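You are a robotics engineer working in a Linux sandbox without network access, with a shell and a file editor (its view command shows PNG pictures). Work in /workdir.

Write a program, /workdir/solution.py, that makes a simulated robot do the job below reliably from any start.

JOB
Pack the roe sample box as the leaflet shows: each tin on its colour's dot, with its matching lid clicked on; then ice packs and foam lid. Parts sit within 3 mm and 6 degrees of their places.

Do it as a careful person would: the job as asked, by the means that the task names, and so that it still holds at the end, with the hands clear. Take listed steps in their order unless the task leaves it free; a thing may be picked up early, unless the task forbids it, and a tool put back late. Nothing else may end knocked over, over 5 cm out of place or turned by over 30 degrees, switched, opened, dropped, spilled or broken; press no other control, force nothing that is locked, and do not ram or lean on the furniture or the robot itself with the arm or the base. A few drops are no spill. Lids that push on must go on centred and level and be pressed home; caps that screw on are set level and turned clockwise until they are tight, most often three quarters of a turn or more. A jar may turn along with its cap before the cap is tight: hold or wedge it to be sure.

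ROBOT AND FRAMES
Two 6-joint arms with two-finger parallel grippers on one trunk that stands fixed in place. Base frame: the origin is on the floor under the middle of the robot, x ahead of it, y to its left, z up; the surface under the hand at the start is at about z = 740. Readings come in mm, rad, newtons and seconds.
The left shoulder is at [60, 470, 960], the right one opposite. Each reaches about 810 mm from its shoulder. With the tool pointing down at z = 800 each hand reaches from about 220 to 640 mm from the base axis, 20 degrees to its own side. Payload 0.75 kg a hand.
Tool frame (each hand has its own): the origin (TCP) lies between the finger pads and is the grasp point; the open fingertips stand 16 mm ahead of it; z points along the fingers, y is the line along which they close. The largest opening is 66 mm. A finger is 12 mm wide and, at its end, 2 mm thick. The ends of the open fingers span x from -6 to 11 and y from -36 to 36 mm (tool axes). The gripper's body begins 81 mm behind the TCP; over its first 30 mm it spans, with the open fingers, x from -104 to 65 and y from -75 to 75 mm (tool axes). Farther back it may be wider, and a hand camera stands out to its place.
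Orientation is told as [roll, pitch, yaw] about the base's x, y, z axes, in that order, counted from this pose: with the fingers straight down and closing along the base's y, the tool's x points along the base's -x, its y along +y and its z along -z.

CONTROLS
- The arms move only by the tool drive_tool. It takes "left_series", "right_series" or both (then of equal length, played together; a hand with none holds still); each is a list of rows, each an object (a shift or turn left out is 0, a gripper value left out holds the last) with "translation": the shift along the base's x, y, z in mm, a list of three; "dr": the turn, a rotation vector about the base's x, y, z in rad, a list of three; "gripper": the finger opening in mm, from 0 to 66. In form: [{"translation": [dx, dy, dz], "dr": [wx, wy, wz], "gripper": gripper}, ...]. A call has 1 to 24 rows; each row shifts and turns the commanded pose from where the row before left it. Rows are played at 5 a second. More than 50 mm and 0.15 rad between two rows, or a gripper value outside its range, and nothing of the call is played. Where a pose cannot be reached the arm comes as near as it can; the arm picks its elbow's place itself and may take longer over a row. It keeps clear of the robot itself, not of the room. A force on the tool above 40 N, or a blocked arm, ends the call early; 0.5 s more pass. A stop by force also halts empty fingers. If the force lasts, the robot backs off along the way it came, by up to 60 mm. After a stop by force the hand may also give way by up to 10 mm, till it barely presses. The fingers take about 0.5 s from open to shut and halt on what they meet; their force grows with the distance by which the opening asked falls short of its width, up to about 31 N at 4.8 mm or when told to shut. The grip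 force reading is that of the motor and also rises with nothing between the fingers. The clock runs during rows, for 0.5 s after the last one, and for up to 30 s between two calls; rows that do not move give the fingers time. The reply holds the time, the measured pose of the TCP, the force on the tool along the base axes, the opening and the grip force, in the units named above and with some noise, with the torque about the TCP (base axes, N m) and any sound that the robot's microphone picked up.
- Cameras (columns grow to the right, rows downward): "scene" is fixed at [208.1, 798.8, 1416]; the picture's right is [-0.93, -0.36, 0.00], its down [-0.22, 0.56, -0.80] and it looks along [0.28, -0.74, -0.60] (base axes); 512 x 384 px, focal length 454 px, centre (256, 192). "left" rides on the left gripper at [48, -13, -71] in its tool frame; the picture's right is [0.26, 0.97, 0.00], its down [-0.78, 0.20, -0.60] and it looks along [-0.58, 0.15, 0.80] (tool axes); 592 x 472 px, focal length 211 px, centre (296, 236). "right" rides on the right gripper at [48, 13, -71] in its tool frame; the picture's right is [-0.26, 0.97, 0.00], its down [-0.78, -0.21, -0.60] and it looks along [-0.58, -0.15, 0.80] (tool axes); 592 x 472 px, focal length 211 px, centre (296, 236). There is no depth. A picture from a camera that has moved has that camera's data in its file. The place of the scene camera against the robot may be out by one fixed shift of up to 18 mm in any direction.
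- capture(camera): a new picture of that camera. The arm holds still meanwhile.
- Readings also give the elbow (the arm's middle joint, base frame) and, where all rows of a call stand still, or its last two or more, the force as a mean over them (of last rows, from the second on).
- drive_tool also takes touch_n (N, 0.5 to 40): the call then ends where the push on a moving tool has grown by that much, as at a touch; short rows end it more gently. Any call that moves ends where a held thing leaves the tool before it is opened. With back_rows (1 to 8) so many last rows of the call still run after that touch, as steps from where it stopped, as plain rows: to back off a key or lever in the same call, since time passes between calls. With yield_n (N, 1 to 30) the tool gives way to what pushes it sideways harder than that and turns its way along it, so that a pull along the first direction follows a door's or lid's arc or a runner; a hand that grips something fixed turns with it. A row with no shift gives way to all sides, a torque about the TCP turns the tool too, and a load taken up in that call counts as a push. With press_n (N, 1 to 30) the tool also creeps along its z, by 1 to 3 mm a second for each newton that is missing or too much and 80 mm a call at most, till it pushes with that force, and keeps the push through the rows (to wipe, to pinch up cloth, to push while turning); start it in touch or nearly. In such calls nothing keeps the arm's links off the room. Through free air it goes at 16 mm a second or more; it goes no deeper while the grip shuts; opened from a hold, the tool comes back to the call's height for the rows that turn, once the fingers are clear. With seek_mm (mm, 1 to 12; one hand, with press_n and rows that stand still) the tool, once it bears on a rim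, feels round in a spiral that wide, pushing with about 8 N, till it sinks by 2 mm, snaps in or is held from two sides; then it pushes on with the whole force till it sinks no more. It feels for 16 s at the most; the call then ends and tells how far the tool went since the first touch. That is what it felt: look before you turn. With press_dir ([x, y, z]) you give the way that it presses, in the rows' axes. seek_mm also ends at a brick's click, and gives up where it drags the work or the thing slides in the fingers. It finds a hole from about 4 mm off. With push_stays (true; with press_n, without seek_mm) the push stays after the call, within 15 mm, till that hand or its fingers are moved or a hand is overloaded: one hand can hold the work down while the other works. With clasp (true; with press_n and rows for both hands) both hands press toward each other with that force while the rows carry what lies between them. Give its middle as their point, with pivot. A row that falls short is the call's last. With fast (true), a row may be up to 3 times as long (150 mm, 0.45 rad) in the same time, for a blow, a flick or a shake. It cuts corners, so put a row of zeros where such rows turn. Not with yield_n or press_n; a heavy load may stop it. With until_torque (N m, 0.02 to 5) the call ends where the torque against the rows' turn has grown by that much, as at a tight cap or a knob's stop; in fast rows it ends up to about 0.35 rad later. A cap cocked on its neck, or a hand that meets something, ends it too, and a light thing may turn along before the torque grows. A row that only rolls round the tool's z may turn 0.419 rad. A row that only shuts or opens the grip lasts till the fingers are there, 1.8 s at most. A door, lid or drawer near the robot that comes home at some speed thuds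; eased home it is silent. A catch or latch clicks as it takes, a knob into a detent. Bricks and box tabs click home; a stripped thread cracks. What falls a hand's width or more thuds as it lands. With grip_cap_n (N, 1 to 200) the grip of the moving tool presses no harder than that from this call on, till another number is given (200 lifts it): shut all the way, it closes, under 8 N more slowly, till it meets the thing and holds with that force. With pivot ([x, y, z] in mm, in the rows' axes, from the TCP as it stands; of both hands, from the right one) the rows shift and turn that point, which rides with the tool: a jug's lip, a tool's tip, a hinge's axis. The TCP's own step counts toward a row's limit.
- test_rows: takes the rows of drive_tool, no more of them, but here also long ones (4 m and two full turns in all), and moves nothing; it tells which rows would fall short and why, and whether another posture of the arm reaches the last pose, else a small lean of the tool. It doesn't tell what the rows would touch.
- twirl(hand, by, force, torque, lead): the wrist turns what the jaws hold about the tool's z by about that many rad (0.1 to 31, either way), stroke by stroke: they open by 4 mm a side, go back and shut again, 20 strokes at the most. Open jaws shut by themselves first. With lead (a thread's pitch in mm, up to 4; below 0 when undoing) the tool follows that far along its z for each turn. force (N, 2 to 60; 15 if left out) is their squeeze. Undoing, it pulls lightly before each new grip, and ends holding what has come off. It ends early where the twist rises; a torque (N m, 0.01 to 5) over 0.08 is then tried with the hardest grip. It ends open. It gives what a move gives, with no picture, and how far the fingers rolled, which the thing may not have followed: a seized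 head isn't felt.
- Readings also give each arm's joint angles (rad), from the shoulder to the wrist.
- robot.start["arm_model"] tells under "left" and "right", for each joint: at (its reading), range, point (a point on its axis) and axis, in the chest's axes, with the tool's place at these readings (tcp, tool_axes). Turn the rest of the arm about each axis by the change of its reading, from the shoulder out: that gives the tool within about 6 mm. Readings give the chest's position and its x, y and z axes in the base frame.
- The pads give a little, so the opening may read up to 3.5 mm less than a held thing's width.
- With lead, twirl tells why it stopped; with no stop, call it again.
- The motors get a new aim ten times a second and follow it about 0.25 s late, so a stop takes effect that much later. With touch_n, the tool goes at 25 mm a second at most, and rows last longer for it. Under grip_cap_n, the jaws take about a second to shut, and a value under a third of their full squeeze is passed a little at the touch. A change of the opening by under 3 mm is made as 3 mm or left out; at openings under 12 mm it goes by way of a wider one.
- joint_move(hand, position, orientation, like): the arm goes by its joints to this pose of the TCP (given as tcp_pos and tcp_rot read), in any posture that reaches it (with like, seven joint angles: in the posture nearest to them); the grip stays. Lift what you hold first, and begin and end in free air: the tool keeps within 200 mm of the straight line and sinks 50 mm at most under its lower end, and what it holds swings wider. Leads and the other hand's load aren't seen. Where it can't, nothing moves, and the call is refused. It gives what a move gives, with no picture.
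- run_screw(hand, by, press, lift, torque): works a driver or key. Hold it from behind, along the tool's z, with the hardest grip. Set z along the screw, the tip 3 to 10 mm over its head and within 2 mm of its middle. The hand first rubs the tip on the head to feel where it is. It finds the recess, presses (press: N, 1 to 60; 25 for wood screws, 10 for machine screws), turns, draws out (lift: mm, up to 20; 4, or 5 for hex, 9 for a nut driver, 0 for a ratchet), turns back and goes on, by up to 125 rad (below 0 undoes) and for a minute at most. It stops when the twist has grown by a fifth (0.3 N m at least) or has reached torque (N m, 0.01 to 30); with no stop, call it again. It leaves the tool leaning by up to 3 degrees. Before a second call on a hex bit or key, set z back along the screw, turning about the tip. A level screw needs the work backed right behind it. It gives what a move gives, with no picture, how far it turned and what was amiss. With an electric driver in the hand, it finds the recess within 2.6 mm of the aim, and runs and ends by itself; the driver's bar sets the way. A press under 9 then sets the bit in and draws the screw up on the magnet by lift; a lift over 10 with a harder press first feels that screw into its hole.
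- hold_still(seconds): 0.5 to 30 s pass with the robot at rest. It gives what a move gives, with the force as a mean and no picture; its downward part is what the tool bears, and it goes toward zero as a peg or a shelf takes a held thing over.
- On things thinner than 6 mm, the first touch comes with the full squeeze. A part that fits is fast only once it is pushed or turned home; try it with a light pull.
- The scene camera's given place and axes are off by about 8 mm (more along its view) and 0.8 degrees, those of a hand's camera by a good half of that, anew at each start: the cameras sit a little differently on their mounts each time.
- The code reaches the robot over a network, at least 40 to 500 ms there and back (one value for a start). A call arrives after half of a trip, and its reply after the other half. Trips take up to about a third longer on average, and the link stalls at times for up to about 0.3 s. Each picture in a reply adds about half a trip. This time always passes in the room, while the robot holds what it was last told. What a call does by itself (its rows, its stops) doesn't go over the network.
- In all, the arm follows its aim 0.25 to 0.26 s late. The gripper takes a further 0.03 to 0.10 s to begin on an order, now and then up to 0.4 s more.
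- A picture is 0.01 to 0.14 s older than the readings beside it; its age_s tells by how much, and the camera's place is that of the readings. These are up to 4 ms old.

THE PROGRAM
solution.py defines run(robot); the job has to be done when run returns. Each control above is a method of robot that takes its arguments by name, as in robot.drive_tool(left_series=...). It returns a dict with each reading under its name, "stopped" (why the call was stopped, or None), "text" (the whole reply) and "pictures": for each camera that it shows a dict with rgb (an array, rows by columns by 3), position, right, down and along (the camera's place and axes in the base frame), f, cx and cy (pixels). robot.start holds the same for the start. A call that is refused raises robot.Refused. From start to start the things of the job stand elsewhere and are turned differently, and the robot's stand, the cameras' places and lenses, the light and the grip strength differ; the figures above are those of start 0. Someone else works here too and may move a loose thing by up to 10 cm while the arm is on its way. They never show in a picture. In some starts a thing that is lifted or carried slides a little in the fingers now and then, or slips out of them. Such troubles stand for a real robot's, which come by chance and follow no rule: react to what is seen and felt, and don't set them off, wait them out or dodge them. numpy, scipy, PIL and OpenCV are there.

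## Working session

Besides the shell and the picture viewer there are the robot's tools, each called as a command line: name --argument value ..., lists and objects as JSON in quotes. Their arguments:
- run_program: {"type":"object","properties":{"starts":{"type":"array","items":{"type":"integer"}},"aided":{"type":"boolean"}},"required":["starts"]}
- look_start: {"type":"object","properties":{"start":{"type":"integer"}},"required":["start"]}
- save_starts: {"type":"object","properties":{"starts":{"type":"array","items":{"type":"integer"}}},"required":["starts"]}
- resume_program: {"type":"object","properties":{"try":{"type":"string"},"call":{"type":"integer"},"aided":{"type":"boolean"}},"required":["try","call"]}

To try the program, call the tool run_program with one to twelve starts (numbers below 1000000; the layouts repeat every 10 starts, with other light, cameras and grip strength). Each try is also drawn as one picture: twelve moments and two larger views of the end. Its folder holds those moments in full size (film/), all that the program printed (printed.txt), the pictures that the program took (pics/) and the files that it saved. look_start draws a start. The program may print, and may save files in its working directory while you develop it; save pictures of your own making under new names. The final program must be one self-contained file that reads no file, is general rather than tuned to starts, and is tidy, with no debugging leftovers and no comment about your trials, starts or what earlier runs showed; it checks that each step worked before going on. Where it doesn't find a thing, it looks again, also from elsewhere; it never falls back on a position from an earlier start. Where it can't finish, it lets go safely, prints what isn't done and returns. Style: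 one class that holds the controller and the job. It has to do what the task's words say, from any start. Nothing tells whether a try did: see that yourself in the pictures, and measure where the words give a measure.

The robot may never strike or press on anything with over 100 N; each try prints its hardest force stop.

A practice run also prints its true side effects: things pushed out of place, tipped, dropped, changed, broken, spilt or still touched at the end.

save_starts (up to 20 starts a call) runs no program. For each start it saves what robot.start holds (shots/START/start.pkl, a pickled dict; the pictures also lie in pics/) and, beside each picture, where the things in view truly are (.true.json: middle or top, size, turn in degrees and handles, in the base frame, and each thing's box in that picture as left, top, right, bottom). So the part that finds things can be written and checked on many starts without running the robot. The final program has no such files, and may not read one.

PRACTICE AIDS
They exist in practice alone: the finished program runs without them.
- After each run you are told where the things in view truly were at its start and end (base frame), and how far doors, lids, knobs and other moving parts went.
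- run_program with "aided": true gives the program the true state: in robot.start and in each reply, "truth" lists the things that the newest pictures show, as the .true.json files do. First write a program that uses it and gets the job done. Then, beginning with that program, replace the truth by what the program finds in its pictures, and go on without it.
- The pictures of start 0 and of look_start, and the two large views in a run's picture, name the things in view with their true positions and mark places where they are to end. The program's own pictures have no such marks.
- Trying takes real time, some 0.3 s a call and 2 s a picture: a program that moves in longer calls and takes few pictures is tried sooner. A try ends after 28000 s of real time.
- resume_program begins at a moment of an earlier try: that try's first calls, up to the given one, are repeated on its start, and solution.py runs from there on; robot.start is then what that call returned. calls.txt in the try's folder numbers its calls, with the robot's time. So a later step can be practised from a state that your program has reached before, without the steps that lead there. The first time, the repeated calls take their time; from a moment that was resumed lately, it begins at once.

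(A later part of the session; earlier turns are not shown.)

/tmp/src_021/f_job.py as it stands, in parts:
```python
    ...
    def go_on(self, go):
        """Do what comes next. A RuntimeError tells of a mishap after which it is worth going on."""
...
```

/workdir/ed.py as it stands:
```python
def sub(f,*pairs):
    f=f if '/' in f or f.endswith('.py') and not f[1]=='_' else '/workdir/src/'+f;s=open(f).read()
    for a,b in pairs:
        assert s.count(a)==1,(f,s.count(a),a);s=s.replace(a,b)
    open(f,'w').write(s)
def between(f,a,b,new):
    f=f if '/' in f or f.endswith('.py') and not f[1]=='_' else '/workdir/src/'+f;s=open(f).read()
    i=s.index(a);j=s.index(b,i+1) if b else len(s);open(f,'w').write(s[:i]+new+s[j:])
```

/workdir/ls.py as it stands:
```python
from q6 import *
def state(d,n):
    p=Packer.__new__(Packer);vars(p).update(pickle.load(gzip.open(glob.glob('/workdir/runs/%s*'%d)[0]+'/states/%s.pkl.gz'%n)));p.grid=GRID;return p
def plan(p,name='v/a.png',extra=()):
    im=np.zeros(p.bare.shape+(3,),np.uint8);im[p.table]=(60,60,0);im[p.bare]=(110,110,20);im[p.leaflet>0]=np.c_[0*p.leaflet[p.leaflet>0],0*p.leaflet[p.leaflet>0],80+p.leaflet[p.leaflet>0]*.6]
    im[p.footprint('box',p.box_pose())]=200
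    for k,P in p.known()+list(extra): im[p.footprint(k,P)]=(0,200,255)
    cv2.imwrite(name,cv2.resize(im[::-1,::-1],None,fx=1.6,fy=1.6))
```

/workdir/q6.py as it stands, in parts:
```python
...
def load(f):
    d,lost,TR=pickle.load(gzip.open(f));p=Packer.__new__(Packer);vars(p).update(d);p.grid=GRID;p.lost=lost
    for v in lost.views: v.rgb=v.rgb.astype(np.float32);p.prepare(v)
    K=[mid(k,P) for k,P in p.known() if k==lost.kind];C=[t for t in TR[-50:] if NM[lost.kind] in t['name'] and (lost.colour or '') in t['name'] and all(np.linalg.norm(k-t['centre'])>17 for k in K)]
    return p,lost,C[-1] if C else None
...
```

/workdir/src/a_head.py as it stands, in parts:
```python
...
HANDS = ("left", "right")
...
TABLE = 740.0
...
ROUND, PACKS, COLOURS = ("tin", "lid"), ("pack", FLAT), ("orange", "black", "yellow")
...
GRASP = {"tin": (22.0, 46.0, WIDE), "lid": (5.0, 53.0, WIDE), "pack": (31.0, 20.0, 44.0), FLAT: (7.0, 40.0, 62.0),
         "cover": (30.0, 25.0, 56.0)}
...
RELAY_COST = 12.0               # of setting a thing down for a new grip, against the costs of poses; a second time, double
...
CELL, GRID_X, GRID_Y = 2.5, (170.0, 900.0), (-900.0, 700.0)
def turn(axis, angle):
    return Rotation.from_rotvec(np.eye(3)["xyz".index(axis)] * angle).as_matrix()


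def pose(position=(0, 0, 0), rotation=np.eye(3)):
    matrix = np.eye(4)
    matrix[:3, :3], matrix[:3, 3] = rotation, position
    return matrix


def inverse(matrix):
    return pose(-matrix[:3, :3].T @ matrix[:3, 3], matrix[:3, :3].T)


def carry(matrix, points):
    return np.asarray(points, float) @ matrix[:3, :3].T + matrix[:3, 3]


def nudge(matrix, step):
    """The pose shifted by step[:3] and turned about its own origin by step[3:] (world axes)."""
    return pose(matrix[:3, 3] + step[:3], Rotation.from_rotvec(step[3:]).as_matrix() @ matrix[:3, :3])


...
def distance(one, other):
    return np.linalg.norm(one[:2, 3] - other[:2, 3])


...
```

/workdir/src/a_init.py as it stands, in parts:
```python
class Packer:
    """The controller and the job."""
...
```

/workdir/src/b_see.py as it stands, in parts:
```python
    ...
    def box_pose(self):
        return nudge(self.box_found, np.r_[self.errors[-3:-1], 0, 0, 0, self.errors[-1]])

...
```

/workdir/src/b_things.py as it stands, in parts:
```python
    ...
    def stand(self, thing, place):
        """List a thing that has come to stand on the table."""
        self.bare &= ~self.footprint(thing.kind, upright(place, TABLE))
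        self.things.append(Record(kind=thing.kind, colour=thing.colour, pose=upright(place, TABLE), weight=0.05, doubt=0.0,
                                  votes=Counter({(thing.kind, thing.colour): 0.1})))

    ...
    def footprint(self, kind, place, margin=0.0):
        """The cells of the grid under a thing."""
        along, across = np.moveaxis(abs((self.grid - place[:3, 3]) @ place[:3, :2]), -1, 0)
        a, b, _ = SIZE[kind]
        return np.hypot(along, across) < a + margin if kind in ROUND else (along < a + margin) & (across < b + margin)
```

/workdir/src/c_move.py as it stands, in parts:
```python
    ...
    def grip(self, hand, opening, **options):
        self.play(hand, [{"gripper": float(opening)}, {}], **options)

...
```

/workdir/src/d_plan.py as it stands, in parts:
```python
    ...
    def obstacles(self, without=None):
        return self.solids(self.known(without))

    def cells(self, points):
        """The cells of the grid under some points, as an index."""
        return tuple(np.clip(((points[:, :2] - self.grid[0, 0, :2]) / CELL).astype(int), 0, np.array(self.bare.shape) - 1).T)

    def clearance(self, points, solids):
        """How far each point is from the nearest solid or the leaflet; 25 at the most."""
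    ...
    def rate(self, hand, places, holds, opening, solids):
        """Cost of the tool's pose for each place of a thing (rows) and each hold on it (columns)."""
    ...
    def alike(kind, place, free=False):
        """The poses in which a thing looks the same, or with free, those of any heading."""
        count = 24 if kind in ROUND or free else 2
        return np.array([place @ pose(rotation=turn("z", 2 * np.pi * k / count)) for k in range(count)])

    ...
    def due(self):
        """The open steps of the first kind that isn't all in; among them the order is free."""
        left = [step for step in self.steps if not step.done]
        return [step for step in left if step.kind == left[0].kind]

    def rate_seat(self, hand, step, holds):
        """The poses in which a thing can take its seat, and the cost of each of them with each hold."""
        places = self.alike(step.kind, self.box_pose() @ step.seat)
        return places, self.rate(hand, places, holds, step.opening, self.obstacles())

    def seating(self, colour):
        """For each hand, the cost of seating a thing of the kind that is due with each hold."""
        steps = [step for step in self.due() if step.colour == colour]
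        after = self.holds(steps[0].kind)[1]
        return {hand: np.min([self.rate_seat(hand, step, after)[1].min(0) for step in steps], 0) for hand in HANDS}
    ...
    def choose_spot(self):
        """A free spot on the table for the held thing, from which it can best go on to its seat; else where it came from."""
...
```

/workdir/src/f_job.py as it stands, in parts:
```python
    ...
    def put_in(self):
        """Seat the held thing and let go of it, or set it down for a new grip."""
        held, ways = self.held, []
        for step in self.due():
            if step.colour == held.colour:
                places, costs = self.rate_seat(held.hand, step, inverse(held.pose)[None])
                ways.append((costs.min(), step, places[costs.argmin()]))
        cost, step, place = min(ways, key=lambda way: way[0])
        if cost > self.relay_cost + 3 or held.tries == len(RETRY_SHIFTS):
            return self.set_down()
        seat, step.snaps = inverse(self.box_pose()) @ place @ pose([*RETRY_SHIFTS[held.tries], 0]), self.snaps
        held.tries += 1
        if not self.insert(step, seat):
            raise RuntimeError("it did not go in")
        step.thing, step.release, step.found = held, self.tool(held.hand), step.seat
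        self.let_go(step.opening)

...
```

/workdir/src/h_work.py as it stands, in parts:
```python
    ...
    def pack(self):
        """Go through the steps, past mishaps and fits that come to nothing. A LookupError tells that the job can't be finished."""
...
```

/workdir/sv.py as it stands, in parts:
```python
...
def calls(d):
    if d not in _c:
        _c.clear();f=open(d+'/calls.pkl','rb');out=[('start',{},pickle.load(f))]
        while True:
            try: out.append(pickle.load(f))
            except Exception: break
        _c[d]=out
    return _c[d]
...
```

```bash
cd /workdir && grep -l "random\|rng" *.py | tr '\n' ' '; echo; cat q6.py | head -30; cat src/e_survey.py src/b_things.py
```

```text
e3.py h2.py slip.py solution.py 
import gzip,os
from t5 import *
x,y=np.meshgrid(np.arange(*GRID_X,CELL),np.arange(*GRID_Y,CELL),indexing='ij');GRID=np.dstack([x,y,0*x])
NM={'tin':'roe tin','lid':'tin lid','pack':'pack',FLAT:'pack','cover':'box lid'}
def mid(kind,P): return carry(P,[0,0,22 if kind=='cover' else SIZE[kind][2]/2])
def load(f):
    d,lost,TR=pickle.load(gzip.open(f));p=Packer.__new__(Packer);vars(p).update(d);p.grid=GRID;p.lost=lost
    for v in lost.views: v.rgb=v.rgb.astype(np.float32);p.prepare(v)
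    K=[mid(k,P) for k,P in p.known() if k==lost.kind];C=[t for t in TR[-50:] if NM[lost.kind] in t['name'] and (lost.colour or '') in t['name'] and all(np.linalg.norm(k-t['centre'])>17 for k in K)]
    return p,lost,C[-1] if C else None
def files(args):
    out=[]
    for a in args:
        r,_,n=a.partition(':');out+=sorted(glob.glob('/workdir/runs/%s*/lost_%s.pkl.gz'%(r,n or '*')),key=lambda f:(f.split('/')[3],int(f.split('_')[-1][:-7])))
    return out
def name(f): return f.split('/')[3]+':'+f.split('_')[-1][:-7]
def one(f):
    p,lost,t=load(f);t0=time.time();m,P,lost.kind=p.spot_lost(lost,vars(lost).get('centre',lost.pose[:3,3]));c=mid(lost.kind,P)
    e=np.linalg.norm(c-t['centre']) if t else -1;a=np.degrees(lean(P))-t['tilt'] if t else 0
    return '%s %s %s v%d tilt %s d %.0f %s e %.0f a %.0f m %.0f %s %.0fs'%(name(f),lost.kind,lost.colour,len(lost.views),t and t['tilt'],np.linalg.norm(lost.pose[:2,3]-t['centre'][:2]) if t else -1,'ok' if t and e<14 and abs(a)<10 else 'WRONG',e,a,m,getattr(p,'dbg',''),time.time()-t0)
if __name__=='__main__':
    from multiprocessing import Pool
    for s in Pool(2).imap(one,files(sys.argv[1:])): print(s[4:],flush=True)

    # ------------------------------------------------------------------ looking round

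    def sweep(self, hand, shift):
        """Pictures of the table on two arcs round a shoulder, the camera's wide way along the arm."""
        inward, views = (1 if hand == "right" else -1), []
        for radius, twist, bearings in ((430, 1.4, np.linspace(-15, 72, 7)), (545, -1.4, np.linspace(70, -12, 8))):
            for bearing in inward * np.radians(bearings + 6 * shift):
                tip = self.shoulder[hand] + (radius - 25 * abs(shift)) * turn("z", bearing)[:, 0]
                self.travel(hand, pointing([*tip[:2], TABLE + 215], bearing + inward * twist * (-1 if shift else 1), 0))
                views.append(self.capture(hand))
        return views

    def find_box(self, views):
        """Find the box, calibrate both arms by it and read its dots. Gives the further pictures taken."""
        for view in views:
            self.aim_view(view)
            view.score, view.box = self.spot_box(view)
        best = max(views, key=lambda view: view.score)
        if best.score < 1.2:
            raise RuntimeError("the box was not found")
        self.box_found, closer = best.box, []
        for hand in sorted(HANDS, key=lambda one: one != best.hand):
            for height, twist in ((250, 0.0), (210, 0.45), (190, -0.45)):
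                tool = self.viewpoint(hand, carry(self.box_pose(), [0, 0, BOX_DECK]), height, twist)
                if tool is not None:
                    self.travel(hand, tool)
                    closer.append(self.look(hand))
                    closer[-1].score, closer[-1].box = self.spot_box(closer[-1])
        votes, calibrated = {pocket: Counter() for pocket in POCKETS}, set()
        for view in sorted(views + closer, key=lambda view: -view.score):
            self.aim_view(view)
            view.score, box = self.spot_box(view)
            clear = view.score > 1.2 and distance(box, self.box_pose()) < 60
            if (clear or view.hand in calibrated) and self.sight_box(view, box if clear else None):
                calibrated.add(view.hand)
                for pocket in POCKETS:
                    dot = self.box_pose() @ pose([*pocket, BOX_FLOOR])
                    if view.score > 2.5 and view.camera[2, 3] - dot[2, 3] > 1.2 * distance(view.camera, dot):
                        votes[pocket][self.colour_of(view, "dot", dot, self.cover_up(view))] += 1
        self.dots = {pocket: max(COLOURS, key=votes[pocket].__getitem__) for pocket in POCKETS}
        if Counter(self.dots.values()) != Counter(COLOURS * 2):
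            raise RuntimeError("the dots could not be read")
        return closer

    def survey(self, shift):
        """Look over the whole table; the first time, also calibrate cameras and arms, and list the steps."""
        views = []
        if not self.steps:
            self.start_calibration()
        for hand in HANDS:
            if self.opening[hand] < WIDE - 1:
                self.grip(hand, WIDE)
            mine = self.sweep(hand, shift)
            if not self.steps and not self.calibrate_camera(hand, mine):
                raise RuntimeError(f"the {hand} camera could not be calibrated")
            views += mine
        if not self.steps:
            views += self.find_box(views)
        self.bare[:] = self.pale[:] = False
        for view in views:
            self.aim_view(view)
            self.take_stock(view)
        self.spot_cover(views)
        self.table = self.spot_table(views)
        self.steps = self.steps or self.list_steps()

    def list_steps(self):
        """What goes where, in the leaflet's order."""
        seats = [(kind, self.dots[pocket], pose([*pocket, SEAT[kind][0]])) for kind in ROUND for pocket in POCKETS]
        seats += [("pack", None, pose([x, 0, SEAT["pack"][0]], turn("z", np.pi / 2))) for x in SLOTS]
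        seats += [("cover", None, pose([0, 0, SEAT["cover"][0]]))]
        return [Record(kind=kind, colour=colour, seat=seat, gate=SEAT[kind][1], opening=GRASP[kind][1] + SEAT[kind][2],
                       found=None, presses=0, done=False) for kind, colour, seat in seats]

    def prepare(self, view):
        """Sort a picture's pixels: by colour, and by what the hand and the box hide."""
        view.masks = self.colours(view)
        view.hidden = self.cover_up(view, self.carried(view))
        view.boxed = self.cover_up(view, self.carried(view) + [("box", self.box_pose())])

    def sight_standing(self, view, kind, guess, search):
        """Fit a thing that stands on the table, within so many mm of a guess."""
        table, blue, pale = view.masks
        view.backdrop = self.soften(~pale if kind == "cover" else table | blue | (view.boxed > 0))
        span = np.clip(search / self.range_to(view, guess) * view.f / 100, 4, 24)
        rough = self.sight(view, kind, guess, (round(span), round(span * 0.7), 3), hidden=view.boxed).pose
        view.backdrop = None
        eye, middle = carry(inverse(self.box_pose()), [view.camera[:3, 3], guess[:3, 3]])[:, :2]
        before_box = (np.minimum(abs(middle), eye * np.sign(middle)) > SIZE["box"][:2]).any()
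        hidden = view.hidden if before_box else view.boxed
        fit = max((self.sight(view, kind, guess, reaches, start, hidden)
                   for start, reaches in ((rough, (2, 1.5)), (rough, (5, 3, 2, 1.5)), (guess, (4, 2, 1.5)))),
                  key=lambda one: one.count * (one.surprise < 6))
        fit.kind, fit.colour = kind, self.colour_of(view, kind, fit.pose, hidden) if kind in ROUND else None
        least = 0.2 if kind == "cover" else 0.4
        fit.sound = fit.share > (0.5 if kind == "tin" else 0.62) and fit.shown > least and fit.surprise < 6
        return fit

    def sight_thing(self, view, kind, guess, search=6.0):
        """The same, but what is taken for a tin may turn out to be a lid that stands farther off."""
        fits = [self.sight_standing(view, kind, guess, search)]
        if kind == "tin":
            ray = carry(fits[0].pose, [0, 0, SIZE["tin"][2]]) - view.camera[:3, 3]
            shift = ray * (SIZE["lid"][2] - SIZE["tin"][2]) / ray[2]
            fits.append(self.sight_standing(view, "lid", upright(pose(shift) @ fits[0].pose, TABLE), search))
        return max(fits, key=lambda one: one.sound * one.share)

    def below(self, view, slant):
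        """The cells of the grid that a camera sees steeply."""
        eye = view.camera[:3, 3]
        return np.linalg.norm(self.grid[..., :2] - eye[:2], axis=2) < slant * (eye[2] - TABLE)

    def spot_table(self, views):
        """The part of the grid that is surely table: what most steep views agree on, and all between."""
        ayes, votes = np.zeros((2, *self.bare.shape))
        for view in views:
            shown = self.below(view, 0.9) & (self.from_above(view, view.boxed == 0, TABLE) > 0.5)
            ayes += shown & (self.from_above(view, view.masks[0], TABLE) > 0.5)
            votes += shown
        agreed = ((ayes >= 2) & (ayes > 0.7 * votes)).astype(np.uint8)
        agreed = cv2.morphologyEx(agreed, cv2.MORPH_OPEN, np.ones((9, 9))) | self.footprint("box", self.box_pose(), 40)
        labels = cv2.connectedComponents(agreed)[1]
        largest = labels == 1 + np.bincount(labels.ravel())[1:].argmax()
        return cv2.fillConvexPoly(0 * agreed, cv2.convexHull(cv2.findNonZero(largest.astype(np.uint8))), 1) > 0

    def spot_things(self, view):
        """The tins, lids and ice packs that stand on the table in a picture."""
        table, blue, _ = view.masks
        shown = view.boxed == 0
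        steep = self.below(view, 1.6)
        solid, guesses = ~table & ~blue & shown, []
        for kind in ROUND:
            radius, _, height = SIZE[kind]
            foot = np.minimum(*(self.from_above(view, solid | ~shown, TABLE + z, 1) for z in (height / 2, height)))
            around = np.maximum(*(self.from_above(view, ~solid & shown, TABLE + z) for z in (0, height)))
            filled = cv2.filter2D(foot, -1, self.disc(0, radius - 1))
            score = filled + cv2.filter2D(around, -1, self.disc(radius + 1, radius + 7))
            top = cv2.filter2D(self.from_above(view, solid, TABLE + height), -1, self.disc(0, radius))
            score *= (filled > 0.8) & (top > 0.7) & steep
            for cell in np.argwhere((score > 1.3) & (score == cv2.dilate(score, np.ones((17, 17))))):
                guesses.append((kind, pose(self.grid[tuple(cell)] + [0, 0, TABLE])))
        foot = (self.from_above(view, blue & shown, TABLE + SIZE["pack"][2])
                * self.from_above(view, blue | ~shown, TABLE + 10, 1) > 0.5) & steep
        count, labels = cv2.connectedComponents(cv2.morphologyEx(foot.astype(np.uint8), cv2.MORPH_CLOSE, np.ones((3, 3))))
        for label in range(1, count):
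            middle, sides, angle = cv2.minAreaRect(self.grid[labels == label][:, :2].astype(np.float32))
            if 95 < max(sides) < 150 and 10 < min(sides) < 45:
                guesses.append(("pack", pose([*middle, TABLE], turn("z", np.radians(angle + 90 * (sides[1] > sides[0]))))))
        found = []
        for fit in sorted((self.sight_thing(view, *guess) for guess in guesses), key=lambda one: -one.share):
            whole = fit.kind == "pack" or fit.shown > 0.6 and (fit.colour or fit.kind == "lid")
            if fit.sound and whole and all(distance(fit.pose, other.pose) > 28 for other in found):
                found.append(fit)
        return found

    def take_stock(self, view):
        """Bring the list of things on the table up to date with a picture."""
        self.prepare(view)
        table, _, pale = (mask & (view.boxed == 0) for mask in view.masks)
        self.bare |= self.from_above(view, table, TABLE) > 0.5
        self.pale |= self.from_above(view, pale, TABLE + SIZE["cover"][2]) > 0.5
        for thing in self.things:
            middle = ring(0, 0, SIZE[thing.kind][2] / 2, 8, 12)[:, :3]
            if (self.sample(table.astype(np.float32), self.project(view, carry(thing.pose, middle))) > 0.5).all():
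                thing.doubt += 1 / self.range_to(view, thing.pose) ** 2
        for fit in self.spot_things(view):
            self.enter(view, fit)
        self.things = [thing for thing in self.things if thing.doubt < 0.3 * thing.weight]

    def enter(self, view, fit):
        """Add a sighting to the list. Records that stand on the same spot are one thing."""
        same = [thing for thing in self.things if thing.kind != "cover"
                and distance(thing.pose, fit.pose) < (42 if (thing.kind in ROUND) == (fit.kind in ROUND) else 28)]
        if not same:
            same = [Record(votes=Counter(), weight=0.0, doubt=0.0)]
            self.things += same
        thing, *others = sorted(same, key=lambda one: -one.weight)
        for other in others:
            thing.votes += other.votes
            self.forget(other)
        self.note(thing, view, fit)

    def stand(self, thing, place):
        """List a thing that has come to stand on the table."""
        self.bare &= ~self.footprint(thing.kind, upright(place, TABLE))
        self.things.append(Record(kind=thing.kind, colour=thing.colour, pose=upright(place, TABLE), weight=0.05, doubt=0.0,
                                  votes=Counter({(thing.kind, thing.colour): 0.1})))

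    def forget(self, thing):
        self.things = [other for other in self.things if other is not thing]

    @staticmethod
    def range_to(view, place):
        return np.linalg.norm(view.camera[:3, 3] - place[:3, 3]) / 100

    def note(self, thing, view, fit):
        """Take a sighting into a thing's record: a near one counts for more, and so does a late one."""
        weight = 2 * fit.share ** 4 * (fit.shown / self.range_to(view, fit.pose)) ** 2
        first = all(kind != fit.kind for kind, _ in thing.votes)
        thing.votes[fit.kind, fit.colour] += weight if fit.colour or fit.kind not in ROUND else weight / 100
        thing.kind, thing.colour = thing.votes.most_common(1)[0][0]
        if thing.kind == fit.kind and (weight > 0.6 * thing.weight or first):
            thing.pose, thing.weight = upright(fit.pose, TABLE), min(weight, 0.1)
        thing.doubt = 0.0

    def sight_held(self, view):
        """Measure how the held thing sits in the fingers, where it may have slid. Gives whether it was found.

        A long thing's outline hardly tells of a shift along its length, and its weight doesn't pull that way.
        """
        held, tool = self.held, view.camera @ inverse(self.mount[view.hand])
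        guess, along = tool @ held.pose, 1.5 if held.kind in ROUND else 0.15

        def attempt(play, reaches, slide=0, pitch=0):
            prior = play_about(guess, tool[:3, 3], [along * play, 0.6, 1.5 * play, 0.012, 0.04 * play, 0.012])
            start = raised(tool @ pose([0, 0, TIP], turn("y", pitch)) @ pose([0, 0, -TIP]) @ held.pose, -slide)
            return self.fit(view, held.kind, guess, prior, reaches, start)

        near = attempt(1, (4, 2, 1.5))
        fits = [attempt(4, (6, 4, 2, 1.5), slide, pitch) for slide in (-3, 0, 3, 6, 9) for pitch in (0, -0.1, 0.1, -0.22, 0.22)]
        best = max([near] + fits, key=lambda one: one.share ** 3 * one.count * (1.4 if one is near else 1))
        if best.share > 0.5:
            held.pose = inverse(tool) @ best.pose
        return best.share > 0.5

    def sight_seated(self, view, step):
        """Measure where a thing has come to rest in the box, by its top. Gives its pose in the box, or None."""
        guess = self.box_pose() @ step.seat
        prior = np.diag(np.square([3, 3, 4, 0.08, 0.08, 0.001 if step.kind in ROUND else 0.03]))
        searches, least = ((3, 2, 1.5), (8, 4, 2, 1.5)), 0.6
        if step.kind == "cover":
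            searches, least = searches + ((30, 16, 8, 4, 2, 1.5),), 0.88
        fits = [self.fit(view, step.kind + " top", guess, prior, reaches, raised(guess, height))
                for height in (0, step.gate / 2, step.gate) for reaches in searches]
        fit = max(fits, key=lambda one: one.count)
        return inverse(self.box_pose()) @ fit.pose if fit.share > least and fit.count > 24 else None

    def packed(self):
        """What is in the box, as a list of solids."""
        return [(step.kind, self.box_pose() @ step.found) for step in self.steps if step.found is not None]

    def known(self, without=None):
        """What is in the box and on the table, as a list of solids."""
        return self.packed() + [(thing.kind, thing.pose) for thing in self.things if thing is not without]

    def carried(self, view):
        """What the hand holds in a picture, as a list of solids."""
        if self.held is None or self.held.hand != view.hand:
            return []
        return [(self.held.kind, view.camera @ inverse(self.mount[view.hand]) @ self.held.pose)]

    def spot_cover(self, views):
        """Find the foam lid as a pale oblong on the table, and the leaflet as what else is pale behind the box."""
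        pale = self.pale & ~self.bare
        signs = pale - 1.5 * self.bare.astype(np.float32)
        steps = np.arange(-84, 85) * CELL
        best = (0.0, None)
        for angle in np.radians(np.arange(0, 180, 3)):
            along, across = abs(np.tensordot(turn("z", -angle)[:2, :2], np.meshgrid(steps, steps, indexing="ij"), 1))
            outside = np.maximum(along - SIZE["cover"][0], across - SIZE["cover"][1])
            inner, border = (outside < -4).astype(np.float32), ((outside > 4) & (outside < 20)).astype(np.float32)
            score = cv2.filter2D(signs, -1, inner / inner.sum() - 0.5 * border / border.sum(), borderType=cv2.BORDER_CONSTANT)
            cell = np.unravel_index(score.argmax(), score.shape)
            if score[cell] > best[0]:
                best = (score[cell], pose(self.grid[cell] + [0, 0, TABLE], turn("z", angle)))
        self.things = [thing for thing in self.things if thing.kind != "cover"]
        if best[0] > 0.8:
            cover = Record(kind="cover", colour=None, pose=best[1], votes=Counter(), weight=0.01, doubt=0.0)
            self.things.append(cover)
            pale &= ~self.footprint("cover", cover.pose, 40)
            for view in views:
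                fit = self.sight_thing(view, "cover", best[1], 15)
                if fit.sound and fit.shown > 0.6:
                    self.note(cover, view, fit)
        pale &= self.grid[..., 0] > self.box_pose()[0, 3] + SIZE["box"][1] + 30
        sheet = cv2.morphologyEx(pale.astype(np.uint8), cv2.MORPH_CLOSE, np.ones((9, 9)))
        sheet = cv2.morphologyEx(sheet, cv2.MORPH_OPEN, np.ones((25, 25)))
        self.leaflet = np.minimum(LEAFLET_SLOPE * CELL * cv2.distanceTransform(sheet, cv2.DIST_L2, 3), LEAFLET_HEIGHT)

    def footprint(self, kind, place, margin=0.0):
        """The cells of the grid under a thing."""
        along, across = np.moveaxis(abs((self.grid - place[:3, 3]) @ place[:3, :2]), -1, 0)
        a, b, _ = SIZE[kind]
        return np.hypot(along, across) < a + margin if kind in ROUND else (along < a + margin) & (across < b + margin)
```

```bash
cd /workdir && export OMP_NUM_THREADS=1 && cat > /tmp/e.py <<'E'
from ed import *
sub('d_plan.py',('''    def rate_seat(self, hand, step, holds):
        """The poses in which a thing can take its seat, and the cost of each of them with each hold."""
        places = self.alike(step.kind, self.box_pose() @ step.seat)
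        return places, self.rate(hand, places, holds, step.opening, self.obstacles())
''','''    def rate_seat(self, hand, step, holds):
        """The poses in which a thing can take its seat, and the cost of each of them with each hold.

        For an ice pack that is in the hand already, the fingers count as narrower: the wall beside them is rounded.
        """
        places = self.alike(step.kind, self.box_pose() @ step.seat)
        opening = step.opening - (2 if self.held and step.kind == "pack" and len(holds) == 1 else 0)
        return places, self.rate(hand, places, holds, opening, self.obstacles())
'''))
E
echo "(not applied; drafting cleaner form)"; cat > /tmp/e.py <<'E'
from ed import *
sub('d_plan.py',('''    def rate_seat(self, hand, step, holds):
        """The poses in which a thing can take its seat, and the cost of each of them with each hold."""
        places = self.alike(step.kind, self.box_pose() @ step.seat)
        return places, self.rate(hand, places, holds, step.opening, self.obstacles())
''','''    def rate_seat(self, hand, step, holds, leeway=0.0):
        """The poses in which a thing can take its seat, and the cost of each of them with each hold.

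        With leeway, each finger counts as that much slimmer.
        """
        places = self.alike(step.kind, self.box_pose() @ step.seat)
        return places, self.rate(hand, places, holds, step.opening - 2 * leeway, self.obstacles())
'''))
sub('f_job.py',('''        """Seat the held thing and let go of it, or set it down for a new grip."""
        held, ways = self.held, []
''','''        """Seat the held thing and let go of it, or set it down for a new grip.

        An ice pack may sit a little deeper in the fingers than planned, for the wall beside its slot is rounded.
        """
        held, ways = self.held, []
'''),('''self.rate_seat(held.hand, step, inverse(held.pose)[None])''','''self.rate_seat(held.hand, step, inverse(held.pose)[None], leeway=1.0 * (held.kind == "pack"))'''))
E
PYTHONPATH=/workdir:$PYTHONPATH python3 /tmp/e.py && awk 'length>132{print FILENAME": "FNR": "length}' src/*.py; head -12 t5.py; cp -r keep/src_049 keep/src_tmp 2>/dev/null; rm -r keep/src_tmp
cat > /tmp/f.py <<'E'
import sys,os,pickle,glob,types,cv2,gzip
def main(D):
    G={};exec(''.join(open(f).read() for f in sorted(glob.glob('/workdir/keep/src_049/*.py'))),G)
    class Replay:
        Refused=KeyError
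        def __init__(s): s.f=open(D+'/calls.pkl','rb');s.start=pickle.load(s.f)
        def __getattr__(s,name):
            def call(**k):
                n,kk,r=pickle.load(s.f)
                for p in r['pictures'].values(): p['rgb']=cv2.imdecode(p['rgb'],1)
                return r
            return call
    p=G['Packer'](Replay());p.go_on(0);os.makedirs(D+'/states',exist_ok=True)
    pickle.dump({k:v for k,v in vars(p).items() if k not in('robot','grid')},gzip.open(D+'/states/first.pkl.gz','wb',1))
if __name__=='__main__':
    from multiprocessing import Pool
    Pool(2).map(main,glob.glob('/workdir/runs/049_start*')+glob.glob('/workdir/runs/048_start9[01]'),1)
E
time python3 /tmp/f.py
```

```text
(not applied; drafting cleaner form)
import pickle,sys,glob,numpy as np,build,cv2,time
exec(build.source())
from truth import truth
from mont import mont
np.set_printoptions(suppress=True,linewidth=200,precision=2)
def state(d):
    p=Packer.__new__(Packer);vars(p).update(pickle.load(open(glob.glob('/workdir/runs/%s*'%d)[0]+'/state.pkl','rb')));return p
def report(p,n):
    T=truth(n%20);tb=[t for t in T if 'sample' in t['name']][0];G=pose(tb['centre'][:2]+[740],turn('z',-np.pi/2))@inverse(p.box_pose());s='';used=[]
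    for th in p.things:
        c=(G@th.pose)[:3,3];m=min(T,key=lambda t:np.hypot(*(c[:2]-t['centre'][:2])));e=np.hypot(*(c[:2]-m['centre'][:2]))
        nm={'tin':'%s roe tin'%th.colour,'lid':'%s tin lid'%th.colour,'pack':'small ice pack','cover':'foam box lid'}[th.kind]
real	3m38.364s
user	7m5.714s
sys	0m1.516s
```

```bash
cd /workdir && export OMP_NUM_THREADS=1 && cat > /tmp/e.py <<'E'
from ls import *
ims=[]
for r in ('048_start90','048_start91','049_start92','049_start93','049_start94','049_start95','049_start96','049_start97','049_start98','049_start99'):
    p=state(r,'first');plan(p,'v/b.png');im=cv2.imread('v/b.png');ims.append(cv2.resize(im,None,fx=0.42,fy=0.42,interpolation=cv2.INTER_AREA))
    g=p.grid[p.table];l=p.grid[p.leaflet>0]
    print(r,p.box_pose()[:2,3].round(),'table',g.min(0)[:2],g.max(0)[:2],'leaflet',l.min(0)[:2],l.max(0)[:2],p.shoulder['left'].round(),p.shoulder['right'].round())
ims+=[0*ims[0]]*2
cv2.imwrite('v/a.png',np.vstack([np.hstack(ims[k:k+3]) for k in range(0,12,3)]))
E
PYTHONPATH=/workdir:$PYTHONPATH python3 /tmp/e.py
```

```text
048_start90 [ 490. -101.] table [ 227.5 -532.5] [780.  542.5] leaflet [ 615. -900.] [897.5 697.5] [ 60. 470. 960.] [  60. -470.  960.]
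048_start91 [ 495. -153.] table [ 230.  -797.5] [852.5 497.5] leaflet [ 620. -900.] [897.5 620. ] [ 60. 470. 960.] [  60. -470.  960.]
049_start92 [543. -48.] table [ 277.5 -692.5] [855. 600.] leaflet [ 667.5 -900. ] [897.5 697.5] [ 60. 470. 960.] [  60. -470.  960.]
049_start93 [491.  -1.] table [ 227.5 -647.5] [837.5 645. ] leaflet [ 615. -900.] [897.5 697.5] [ 60. 470. 960.] [  60. -470.  960.]
049_start94 [ 495. -297.] table [ 232.5 -800. ] [767.5 350. ] leaflet [ 702.5 -845. ] [897.5 522.5] [ 60. 470. 960.] [  60. -470.  960.]
049_start95 [ 535. -142.] table [ 270. -790.] [830. 505.] leaflet [ 660. -900.] [897.5 607.5] [ 60. 470. 960.] [  60. -470.  960.]
049_start96 [545. -52.] table [ 280. -700.] [847.5 597.5] leaflet [ 670. -900.] [897.5 697.5] [ 60. 470. 960.] [  60. -470.  960.]
049_start97 [499. -57.] table [ 232.5 -702.5] [862.5 592.5] leaflet [ 622.5 -900. ] [897.5 697.5] [ 60. 470. 960.] [  60. -470.  960.]
049_start98 [500. -95.] table [ 235. -740.] [810.  552.5] leaflet [ 625. -900.] [897.5 697.5] [ 60. 470. 960.] [  60. -470.  960.]
049_start99 [ 545. -152.] table [ 280.  -787.5] [850.  497.5] leaflet [ 670. -900.] [897.5 637.5] [ 60. 470. 960.] [  60. -470.  960.]
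```

View /workdir/v/a.png

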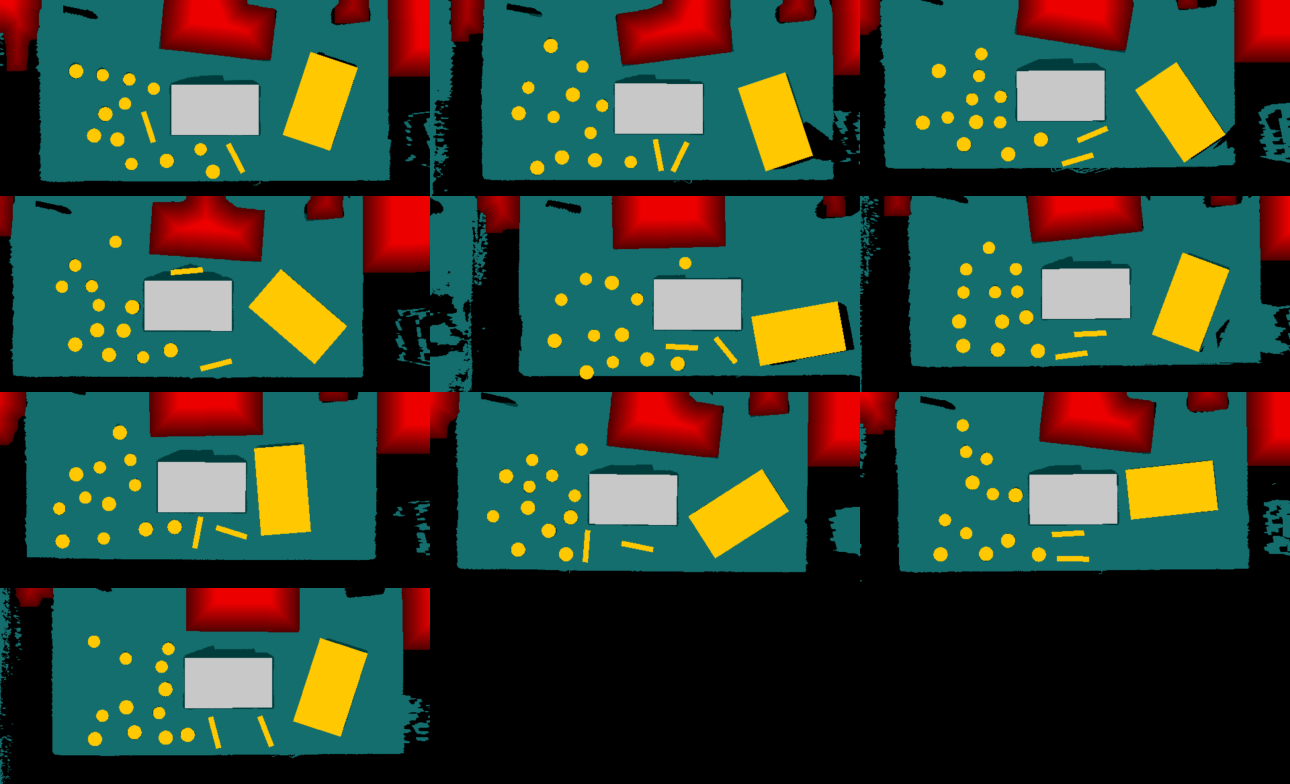

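```bash
cd /workdir && export OMP_NUM_THREADS=1 && cat > mock.py <<'E'
# planning-only stress test on random layouts
from ls import *
import io,contextlib
BASE=('048_start90','048_start91','049_start92','049_start93','049_start94','049_start95','049_start96','049_start97','049_start98','049_start99')
class Mock(Packer):
    def say(s,t): s.story.append(t)
    def survey(s,shift): s.say('SURVEY')
    def inspect(s,*a): pass
    def look_round(s,*a,**k): return []
    def tool(s,hand): return s.T
    def approach(s,g,thing,sight):
        s.say('|%s%s%s%d/%.0f'%(thing.kind[0].upper(),(thing.colour or ' ')[0].strip(),g.hand[0],round(np.degrees(np.arccos(-g.hold[2,2]*.99999))),g.cost))
        thing.pose=pose(np.r_[s.rng.normal(0,1,2),0])@g.place
        if np.isinf(s.rate(g.hand,thing.pose[None],g.hold[None],g.opening,s.obstacles(thing))): s.say('!way');raise RuntimeError('in the way')
    def lower(s,hand,goal): s.T=nudge(goal,np.r_[s.rng.normal(0,1.3,2),s.rng.uniform(-3,1.5),s.rng.normal(0,.012,3)]);return True
    def grip(s,hand,opening,**o): s.opening[hand]=opening or s.width
    def take(s,hand,thing,hold,opening): s.width=GRASP[thing.kind][1]-1;Packer.take(s,hand,thing,hold,opening)
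    def draw(s,hand,thing,hold,shift):
        s.say('DRAW%d'%np.linalg.norm(shift));s.bare|=s.footprint(thing.kind,thing.pose,4)
        thing.pose=pose(shift+np.r_[s.rng.normal(0,3,2),0])@thing.pose;s.bare&=~s.footprint(thing.kind,thing.pose,2)
    def set_down(s):
        s.relay_cost=2*RELAY_COST;held,place=s.held,s.choose_spot();s.say('sd' if distance(place,held.origin)>1e-6 else 'back')
        s.held=None;s.stand(held,pose(np.r_[s.rng.normal(0,2,2),0])@place)
    def insert(s,step,seat):
        ok=s.rng.random()>0.12
        if not ok: s.say('!')
        return ok
    def let_go(s,opening): s.held=None
    def secure(s,step): step.found,step.done,s.relay_cost=step.seat,True,RELAY_COST
def layout(seed):
    rng=np.random.default_rng(seed);p=state(BASE[seed%10],'first');p.__class__=Mock;p.rng,p.story=rng,[]
    by=round(p.box_pose()[1,3]/50)*50;dy=rng.choice([0,-50,-50,-100,-100,-150,-150,-200,-250,-300,50])-by
    for t in p.things: p.bare|=p.footprint(t.kind,t.pose,25)&p.table&~p.footprint('box',p.box_pose(),8)
    for n in ('bare','table','leaflet'):
        a=getattr(p,n);k=int(dy/CELL);a=np.roll(a,k,1)
        if k>0: a[:,:k]=0
        elif k<0: a[:,k:]=0
        setattr(p,n,a)
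    p.box_found=pose([0,dy,0])@p.box_found;B=p.box_pose()[:3,3];p.things=[]
    kinds=[('cover',None)]+[(k,c) for k in ROUND for c in COLOURS*2]+[('pack',None)]*2
    for k,c in kinds:
        for attempt in range(3000):
            x,y={'cover':((-110,40),(-450,-290)),'pack':((-235,150),(-150,260))}.get(k,((-250,280),(0,535)))
            P=pose([B[0]+rng.uniform(*x),B[1]+rng.uniform(*y),TABLE],turn('z',rng.uniform(-np.pi,np.pi)))
            r=min(np.linalg.norm(P[:2,3]-p.shoulder[h][:2]) for h in HANDS)
            if not 230<r<(738 if k!='cover' else 600): continue
            rim=carry(P,np.vstack([p.rim(k),[[0,0,0]]]))
            if rim[:,0].min()<B[0]-275 or (p.leaflet[p.cells(rim)]>0).any(): continue
            if p.clearance(rim,p.obstacles()[1:]).min()<rng.uniform(18,24.9): continue
            if k=='pack' and min([np.linalg.norm(rim[:,:2]-t.pose[:2,3],axis=1).min() for t in p.things])<44: continue
            break
        else: return None
        p.stand(Record(kind=k,colour=c),P);p.bare&=~p.footprint(k,P,4)
    return p
def one(seed):
    p=layout(seed)
    if p is None: return seed,None,''
    t=time.time()
    try: p.pack();ok='ok'
    except LookupError as e:
        ok='FAIL %s %s'%(e,[(t.kind,(t.pose[:2,3]-p.box_pose()[:2,3]).round().tolist()) for t in p.things if t.kind==p.due()[0].kind and t.colour in {s.colour for s in p.due()}])
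    return seed,'%s box %s %ds'%(ok,p.box_pose()[:2,3].round(),time.time()-t),' '.join(p.story)
if __name__=='__main__':
    from multiprocessing import Pool
    seeds=range(int(sys.argv[1]),int(sys.argv[2])) if sys.argv[1]!='s' else list(map(int,sys.argv[2:]))
    for r in Pool(2).imap(one,seeds): print(*r,flush=True)
E
time python3 mock.py 0 6 | cut -c1-420
```

```text
0 ok box [ 490. -301.] 9s |Tyr0/1 |Tbr20/2 ! |Tor25/4 |Tbr40/5 ! |Tyr45/6 |Tol15/13 sd |Tor0/1 |Lbr20/3 |Lor15/3 |Lyr50/7 |Lyl25/13 sd |Lyr0/2 |Lol30/16 sd |Lor0/2 ! ! |Lbl35/16 sd |Lbr0/2 |Pr0/3 |Pr0/3 ! |Cr5/1
1 ok box [ 495. -153.] 12s |Tyr20/2 |Tbr40/4 |Tol45/9 |Tyl20/13 sd |Tyr0/1 |Tol15/13 sd |Tor15/2 |Tbl15/14 sd |Tbr15/2 ! ! |Lyr0/2 |Lor10/2 |Lol40/7 |Lyl15/13 sd |Lyr5/2 |Lbl15/14 sd |Lbr5/2 |Lbl40/18 sd |Lbr10/2 |Pl25/11 |Pr30/14 |Cr10/1
2 FAIL none was found within reach [('tin', [161.0, 170.0])] box [ 543. -298.] 12s |Tbr0/1 |Tyr20/2 |Tor40/5 |Tbl25/14 sd |Tbr10/2 |Tor36/12 DRAW80 |Tor25/4 SURVEY SURVEY
3 FAIL none was found within reach [('lid', [143.0, 208.0])] box [ 491. -251.] 11s |Tbr25/2 |Tyr20/2 |Tbr35/4 |Tol20/13 sd |Tor0/1 |Tol15/13 sd |Tor15/2 |Tyl30/14 sd |Tyr0/1 |Lyr5/2 |Lor0/2 |Lbr35/5 |Lyr15/5 |Lbl20/13 sd |Lbr0/2 SURVEY SURVEY
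4 ok box [ 495. -197.] 16s |Tyr20/2 |Tbr20/5 |Tbr35/6 |Tol25/13 sd |Tor10/2 |Tol15/13 sd |Tor15/2 |Tyl40/18 sd |Tyr0/1 |Lor5/2 |Lbr35/4 ! |Lyr45/6 |Lbl20/13 sd |Lbr5/2 |Lyl15/13 sd |Lyr0/2 |Lol35/16 sd |Lor15/2 |Pr5/3 |Pr38/30 DRAW219 |Pr22/18 |Cr5/1
5 ok box [ 535. -192.] 12s |Tor15/2 |Tor30/5 |Tbl15/13 sd |Tbr20/2 |Tbl15/13 sd |Tbr15/2 |Tyl25/13 sd |Tyr20/2 |Tyl45/20 sd |Tyr20/2 |Lyr15/2 |Lor10/2 |Lyr0/2 |Lbr45/5 |Lbl20/13 sd |Lbr10/2 |Lol35/16 sd |Lor25/2 |Pr0/3 |Pr25/5 |Cr15/2
real	0m39.309s
user	1m15.134s
sys	0m0.230s
```

```bash
cd /workdir && export OMP_NUM_THREADS=1 && timeout 570 python3 mock.py 6 90 > /tmp/mock1.txt; wc -l /tmp/mock1.txt; grep -c " ok " /tmp/mock1.txt; grep FAIL /tmp/mock1.txt | sed 's/s |.*\(.\{60\}\)$/s ...\1/' | cut -c1-230
```

```text
84 /tmp/mock1.txt
58
7 FAIL none was found within reach [('lid', [148.0, 13.0])] box [499.  43.] 3s ... |Lol5/2 |Lol15/3 |Lbl35/3 |Lyl30/3 ! |Lyl35/6 SURVEY SURVEY
8 FAIL none was found within reach [('lid', [142.0, 166.0])] box [ 500. -195.] 19s ...50/22 back |Lyl50/34 back |Lyl50/34 sd |Lyr0/2 SURVEY SURVEY
10 FAIL none was found within reach [('lid', [176.0, 136.0]), ('lid', [143.0, 235.0])] box [ 490. -251.] 15s ...40/5 |Lol15/13 sd |Lor5/2 |Lbl15/13 sd |Lbr0/2 SURVEY SURVEY
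14 FAIL none was found within reach [('tin', [150.0, 88.0])] box [495. -47.] 6s ...yr15/2 |Tol15/2 |Tbr25/2 |Tyl40/18 sd |Tyr15/2 SURVEY SURVEY
15 FAIL it did not go in [('cover', [14.0, -403.0])] box [535.  58.] 3s ...back |Cr15/25 back |Cr15/25 back |Cr15/25 back |Cr15/25 back
18 FAIL none was found within reach [('lid', [149.0, 182.0])] box [ 500. -295.] 12s ...35/4 |Lyl15/13 sd |Lyr0/2 |Lol40/17 sd |Lor0/2 SURVEY SURVEY
22 FAIL none was found within reach [('tin', [104.0, 221.0])] box [ 543. -248.] 5s ...Tor15/2 |Tyr20/2 |Tor35/4 |Tyl35/16 sd |Tyr0/1 SURVEY SURVEY
25 FAIL none was found within reach [('lid', [158.0, 44.0])] box [ 535. -142.] 18s ...0/2 |Lyl25/14 sd |Lyr5/2 |Lol45/20 sd |Lor30/3 SURVEY SURVEY
29 FAIL none was found within reach [('lid', [153.0, 90.0])] box [545.  48.] 4s ...7 |Lol15/2 |Lbl20/3 |Lol25/4 |Lyl45/6 |Lbl45/6 SURVEY SURVEY
32 FAIL none was found within reach [('lid', [179.0, 152.0])] box [ 543. -298.] 11s ... |Lbr50/8 |Lol40/18 back |Lol40/30 sd |Lor15/2 SURVEY SURVEY
40 FAIL none was found within reach [('lid', [241.0, 313.0])] box [ 490. -151.] 12s ...0/9 |Lbl15/13 sd |Lbr5/2 |Lbl15/13 sd |Lbr15/2 SURVEY SURVEY
46 FAIL none was found within reach [('tin', [160.0, 36.0])] box [ 545. -152.] 10s .../2 |Tyl15/13 sd |Tyr15/2 |Tol25/13 sd |Tor30/3 SURVEY SURVEY
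52 FAIL none was found within reach [('lid', [186.0, 135.0])] box [543.  52.] 4s ...6 |Lol10/3 |Lbl15/3 |Lbl35/4 |Lyl35/5 |Lyl40/5 SURVEY SURVEY
57 FAIL none was found within reach [('tin', [148.0, 38.0])] box [499.  -7.] 5s ...bl35/5 |Tol40/6 |Tyl45/7 |Tyl15/14 sd |Tyr15/2 SURVEY SURVEY
58 FAIL none was found within reach [('lid', [156.0, 74.0])] box [ 500. -145.] 16s ...3 sd |Lyr5/2 ! |Lbl15/14 sd |Lbr15/2 |Lol40/18 SURVEY SURVEY
59 FAIL none was found within reach [('tin', [146.0, 153.0])] box [ 545. -252.] 3s |Tyr5/2 |Tor5/2 |Tbr15/2 |Tor30/3 ! |Tyr35/7 SURVEY SURVEY
60 FAIL none was found within reach [('lid', [280.0, 328.0])] box [490. -51.] 7s ...ol15/3 |Lol30/4 |Lbl25/7 |Lyl15/14 sd |Lyr15/2 SURVEY SURVEY
62 FAIL none was found within reach [('lid', [247.0, 462.0])] box [543. -98.] 13s .../2 |Lbl15/13 sd |Lbr15/2 |Lbl35/17 sd |Lbr30/3 SURVEY SURVEY
68 FAIL none was found within reach [('tin', [150.0, 110.0])] box [ 500. -145.] 9s .../2 |Tbl20/13 sd |Tbr5/1 |Tyl25/13 sd |Tyr0/1 ! SURVEY SURVEY
72 FAIL no way to its seat was found [('cover', [-2.0, -409.0])] box [543.  52.] 5s ...back |Cr15/25 back |Cr15/25 back |Cr15/25 back |Cr15/25 back
73 FAIL none was found within reach [('lid', [173.0, 167.0])] box [ 491. -301.] 8s ...|Lor0/2 |Lyr20/2 |Lbr30/7 |Lyl20/13 sd |Lyr0/2 SURVEY SURVEY
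77 FAIL none was found within reach [('tin', [150.0, 41.0])] box [499.  -7.] 5s ...25/3 |Tbl20/3 |Tyl45/6 ! |Tyl15/14 sd |Tyr10/2 SURVEY SURVEY
80 FAIL none was found within reach [('lid', [156.0, 231.0])] box [ 490. -301.] 12s ...r5/2 |Lol15/13 sd |Lor0/2 |Lyl25/13 sd |Lyr0/2 SURVEY SURVEY
84 FAIL none was found within reach [('tin', [150.0, 148.0])] box [ 495. -197.] 14s ...RAW20 |Tor30/8 |Tor40/29 DRAW20 |Tor45/11 !way SURVEY SURVEY
86 FAIL none was found within reach [('tin', [164.0, 146.0])] box [545.  48.] 15s ...38/27 DRAW40 |Tyl33/26 DRAW20 |Tyl36/20 DRAW20 SURVEY SURVEY
88 FAIL none was found within reach [('lid', [257.0, 373.0])] box [ 500. -145.] 11s ...r20/2 |Lol40/6 |Lol30/7 ! |Lyl20/13 sd |Lyr5/2 SURVEY SURVEY
```

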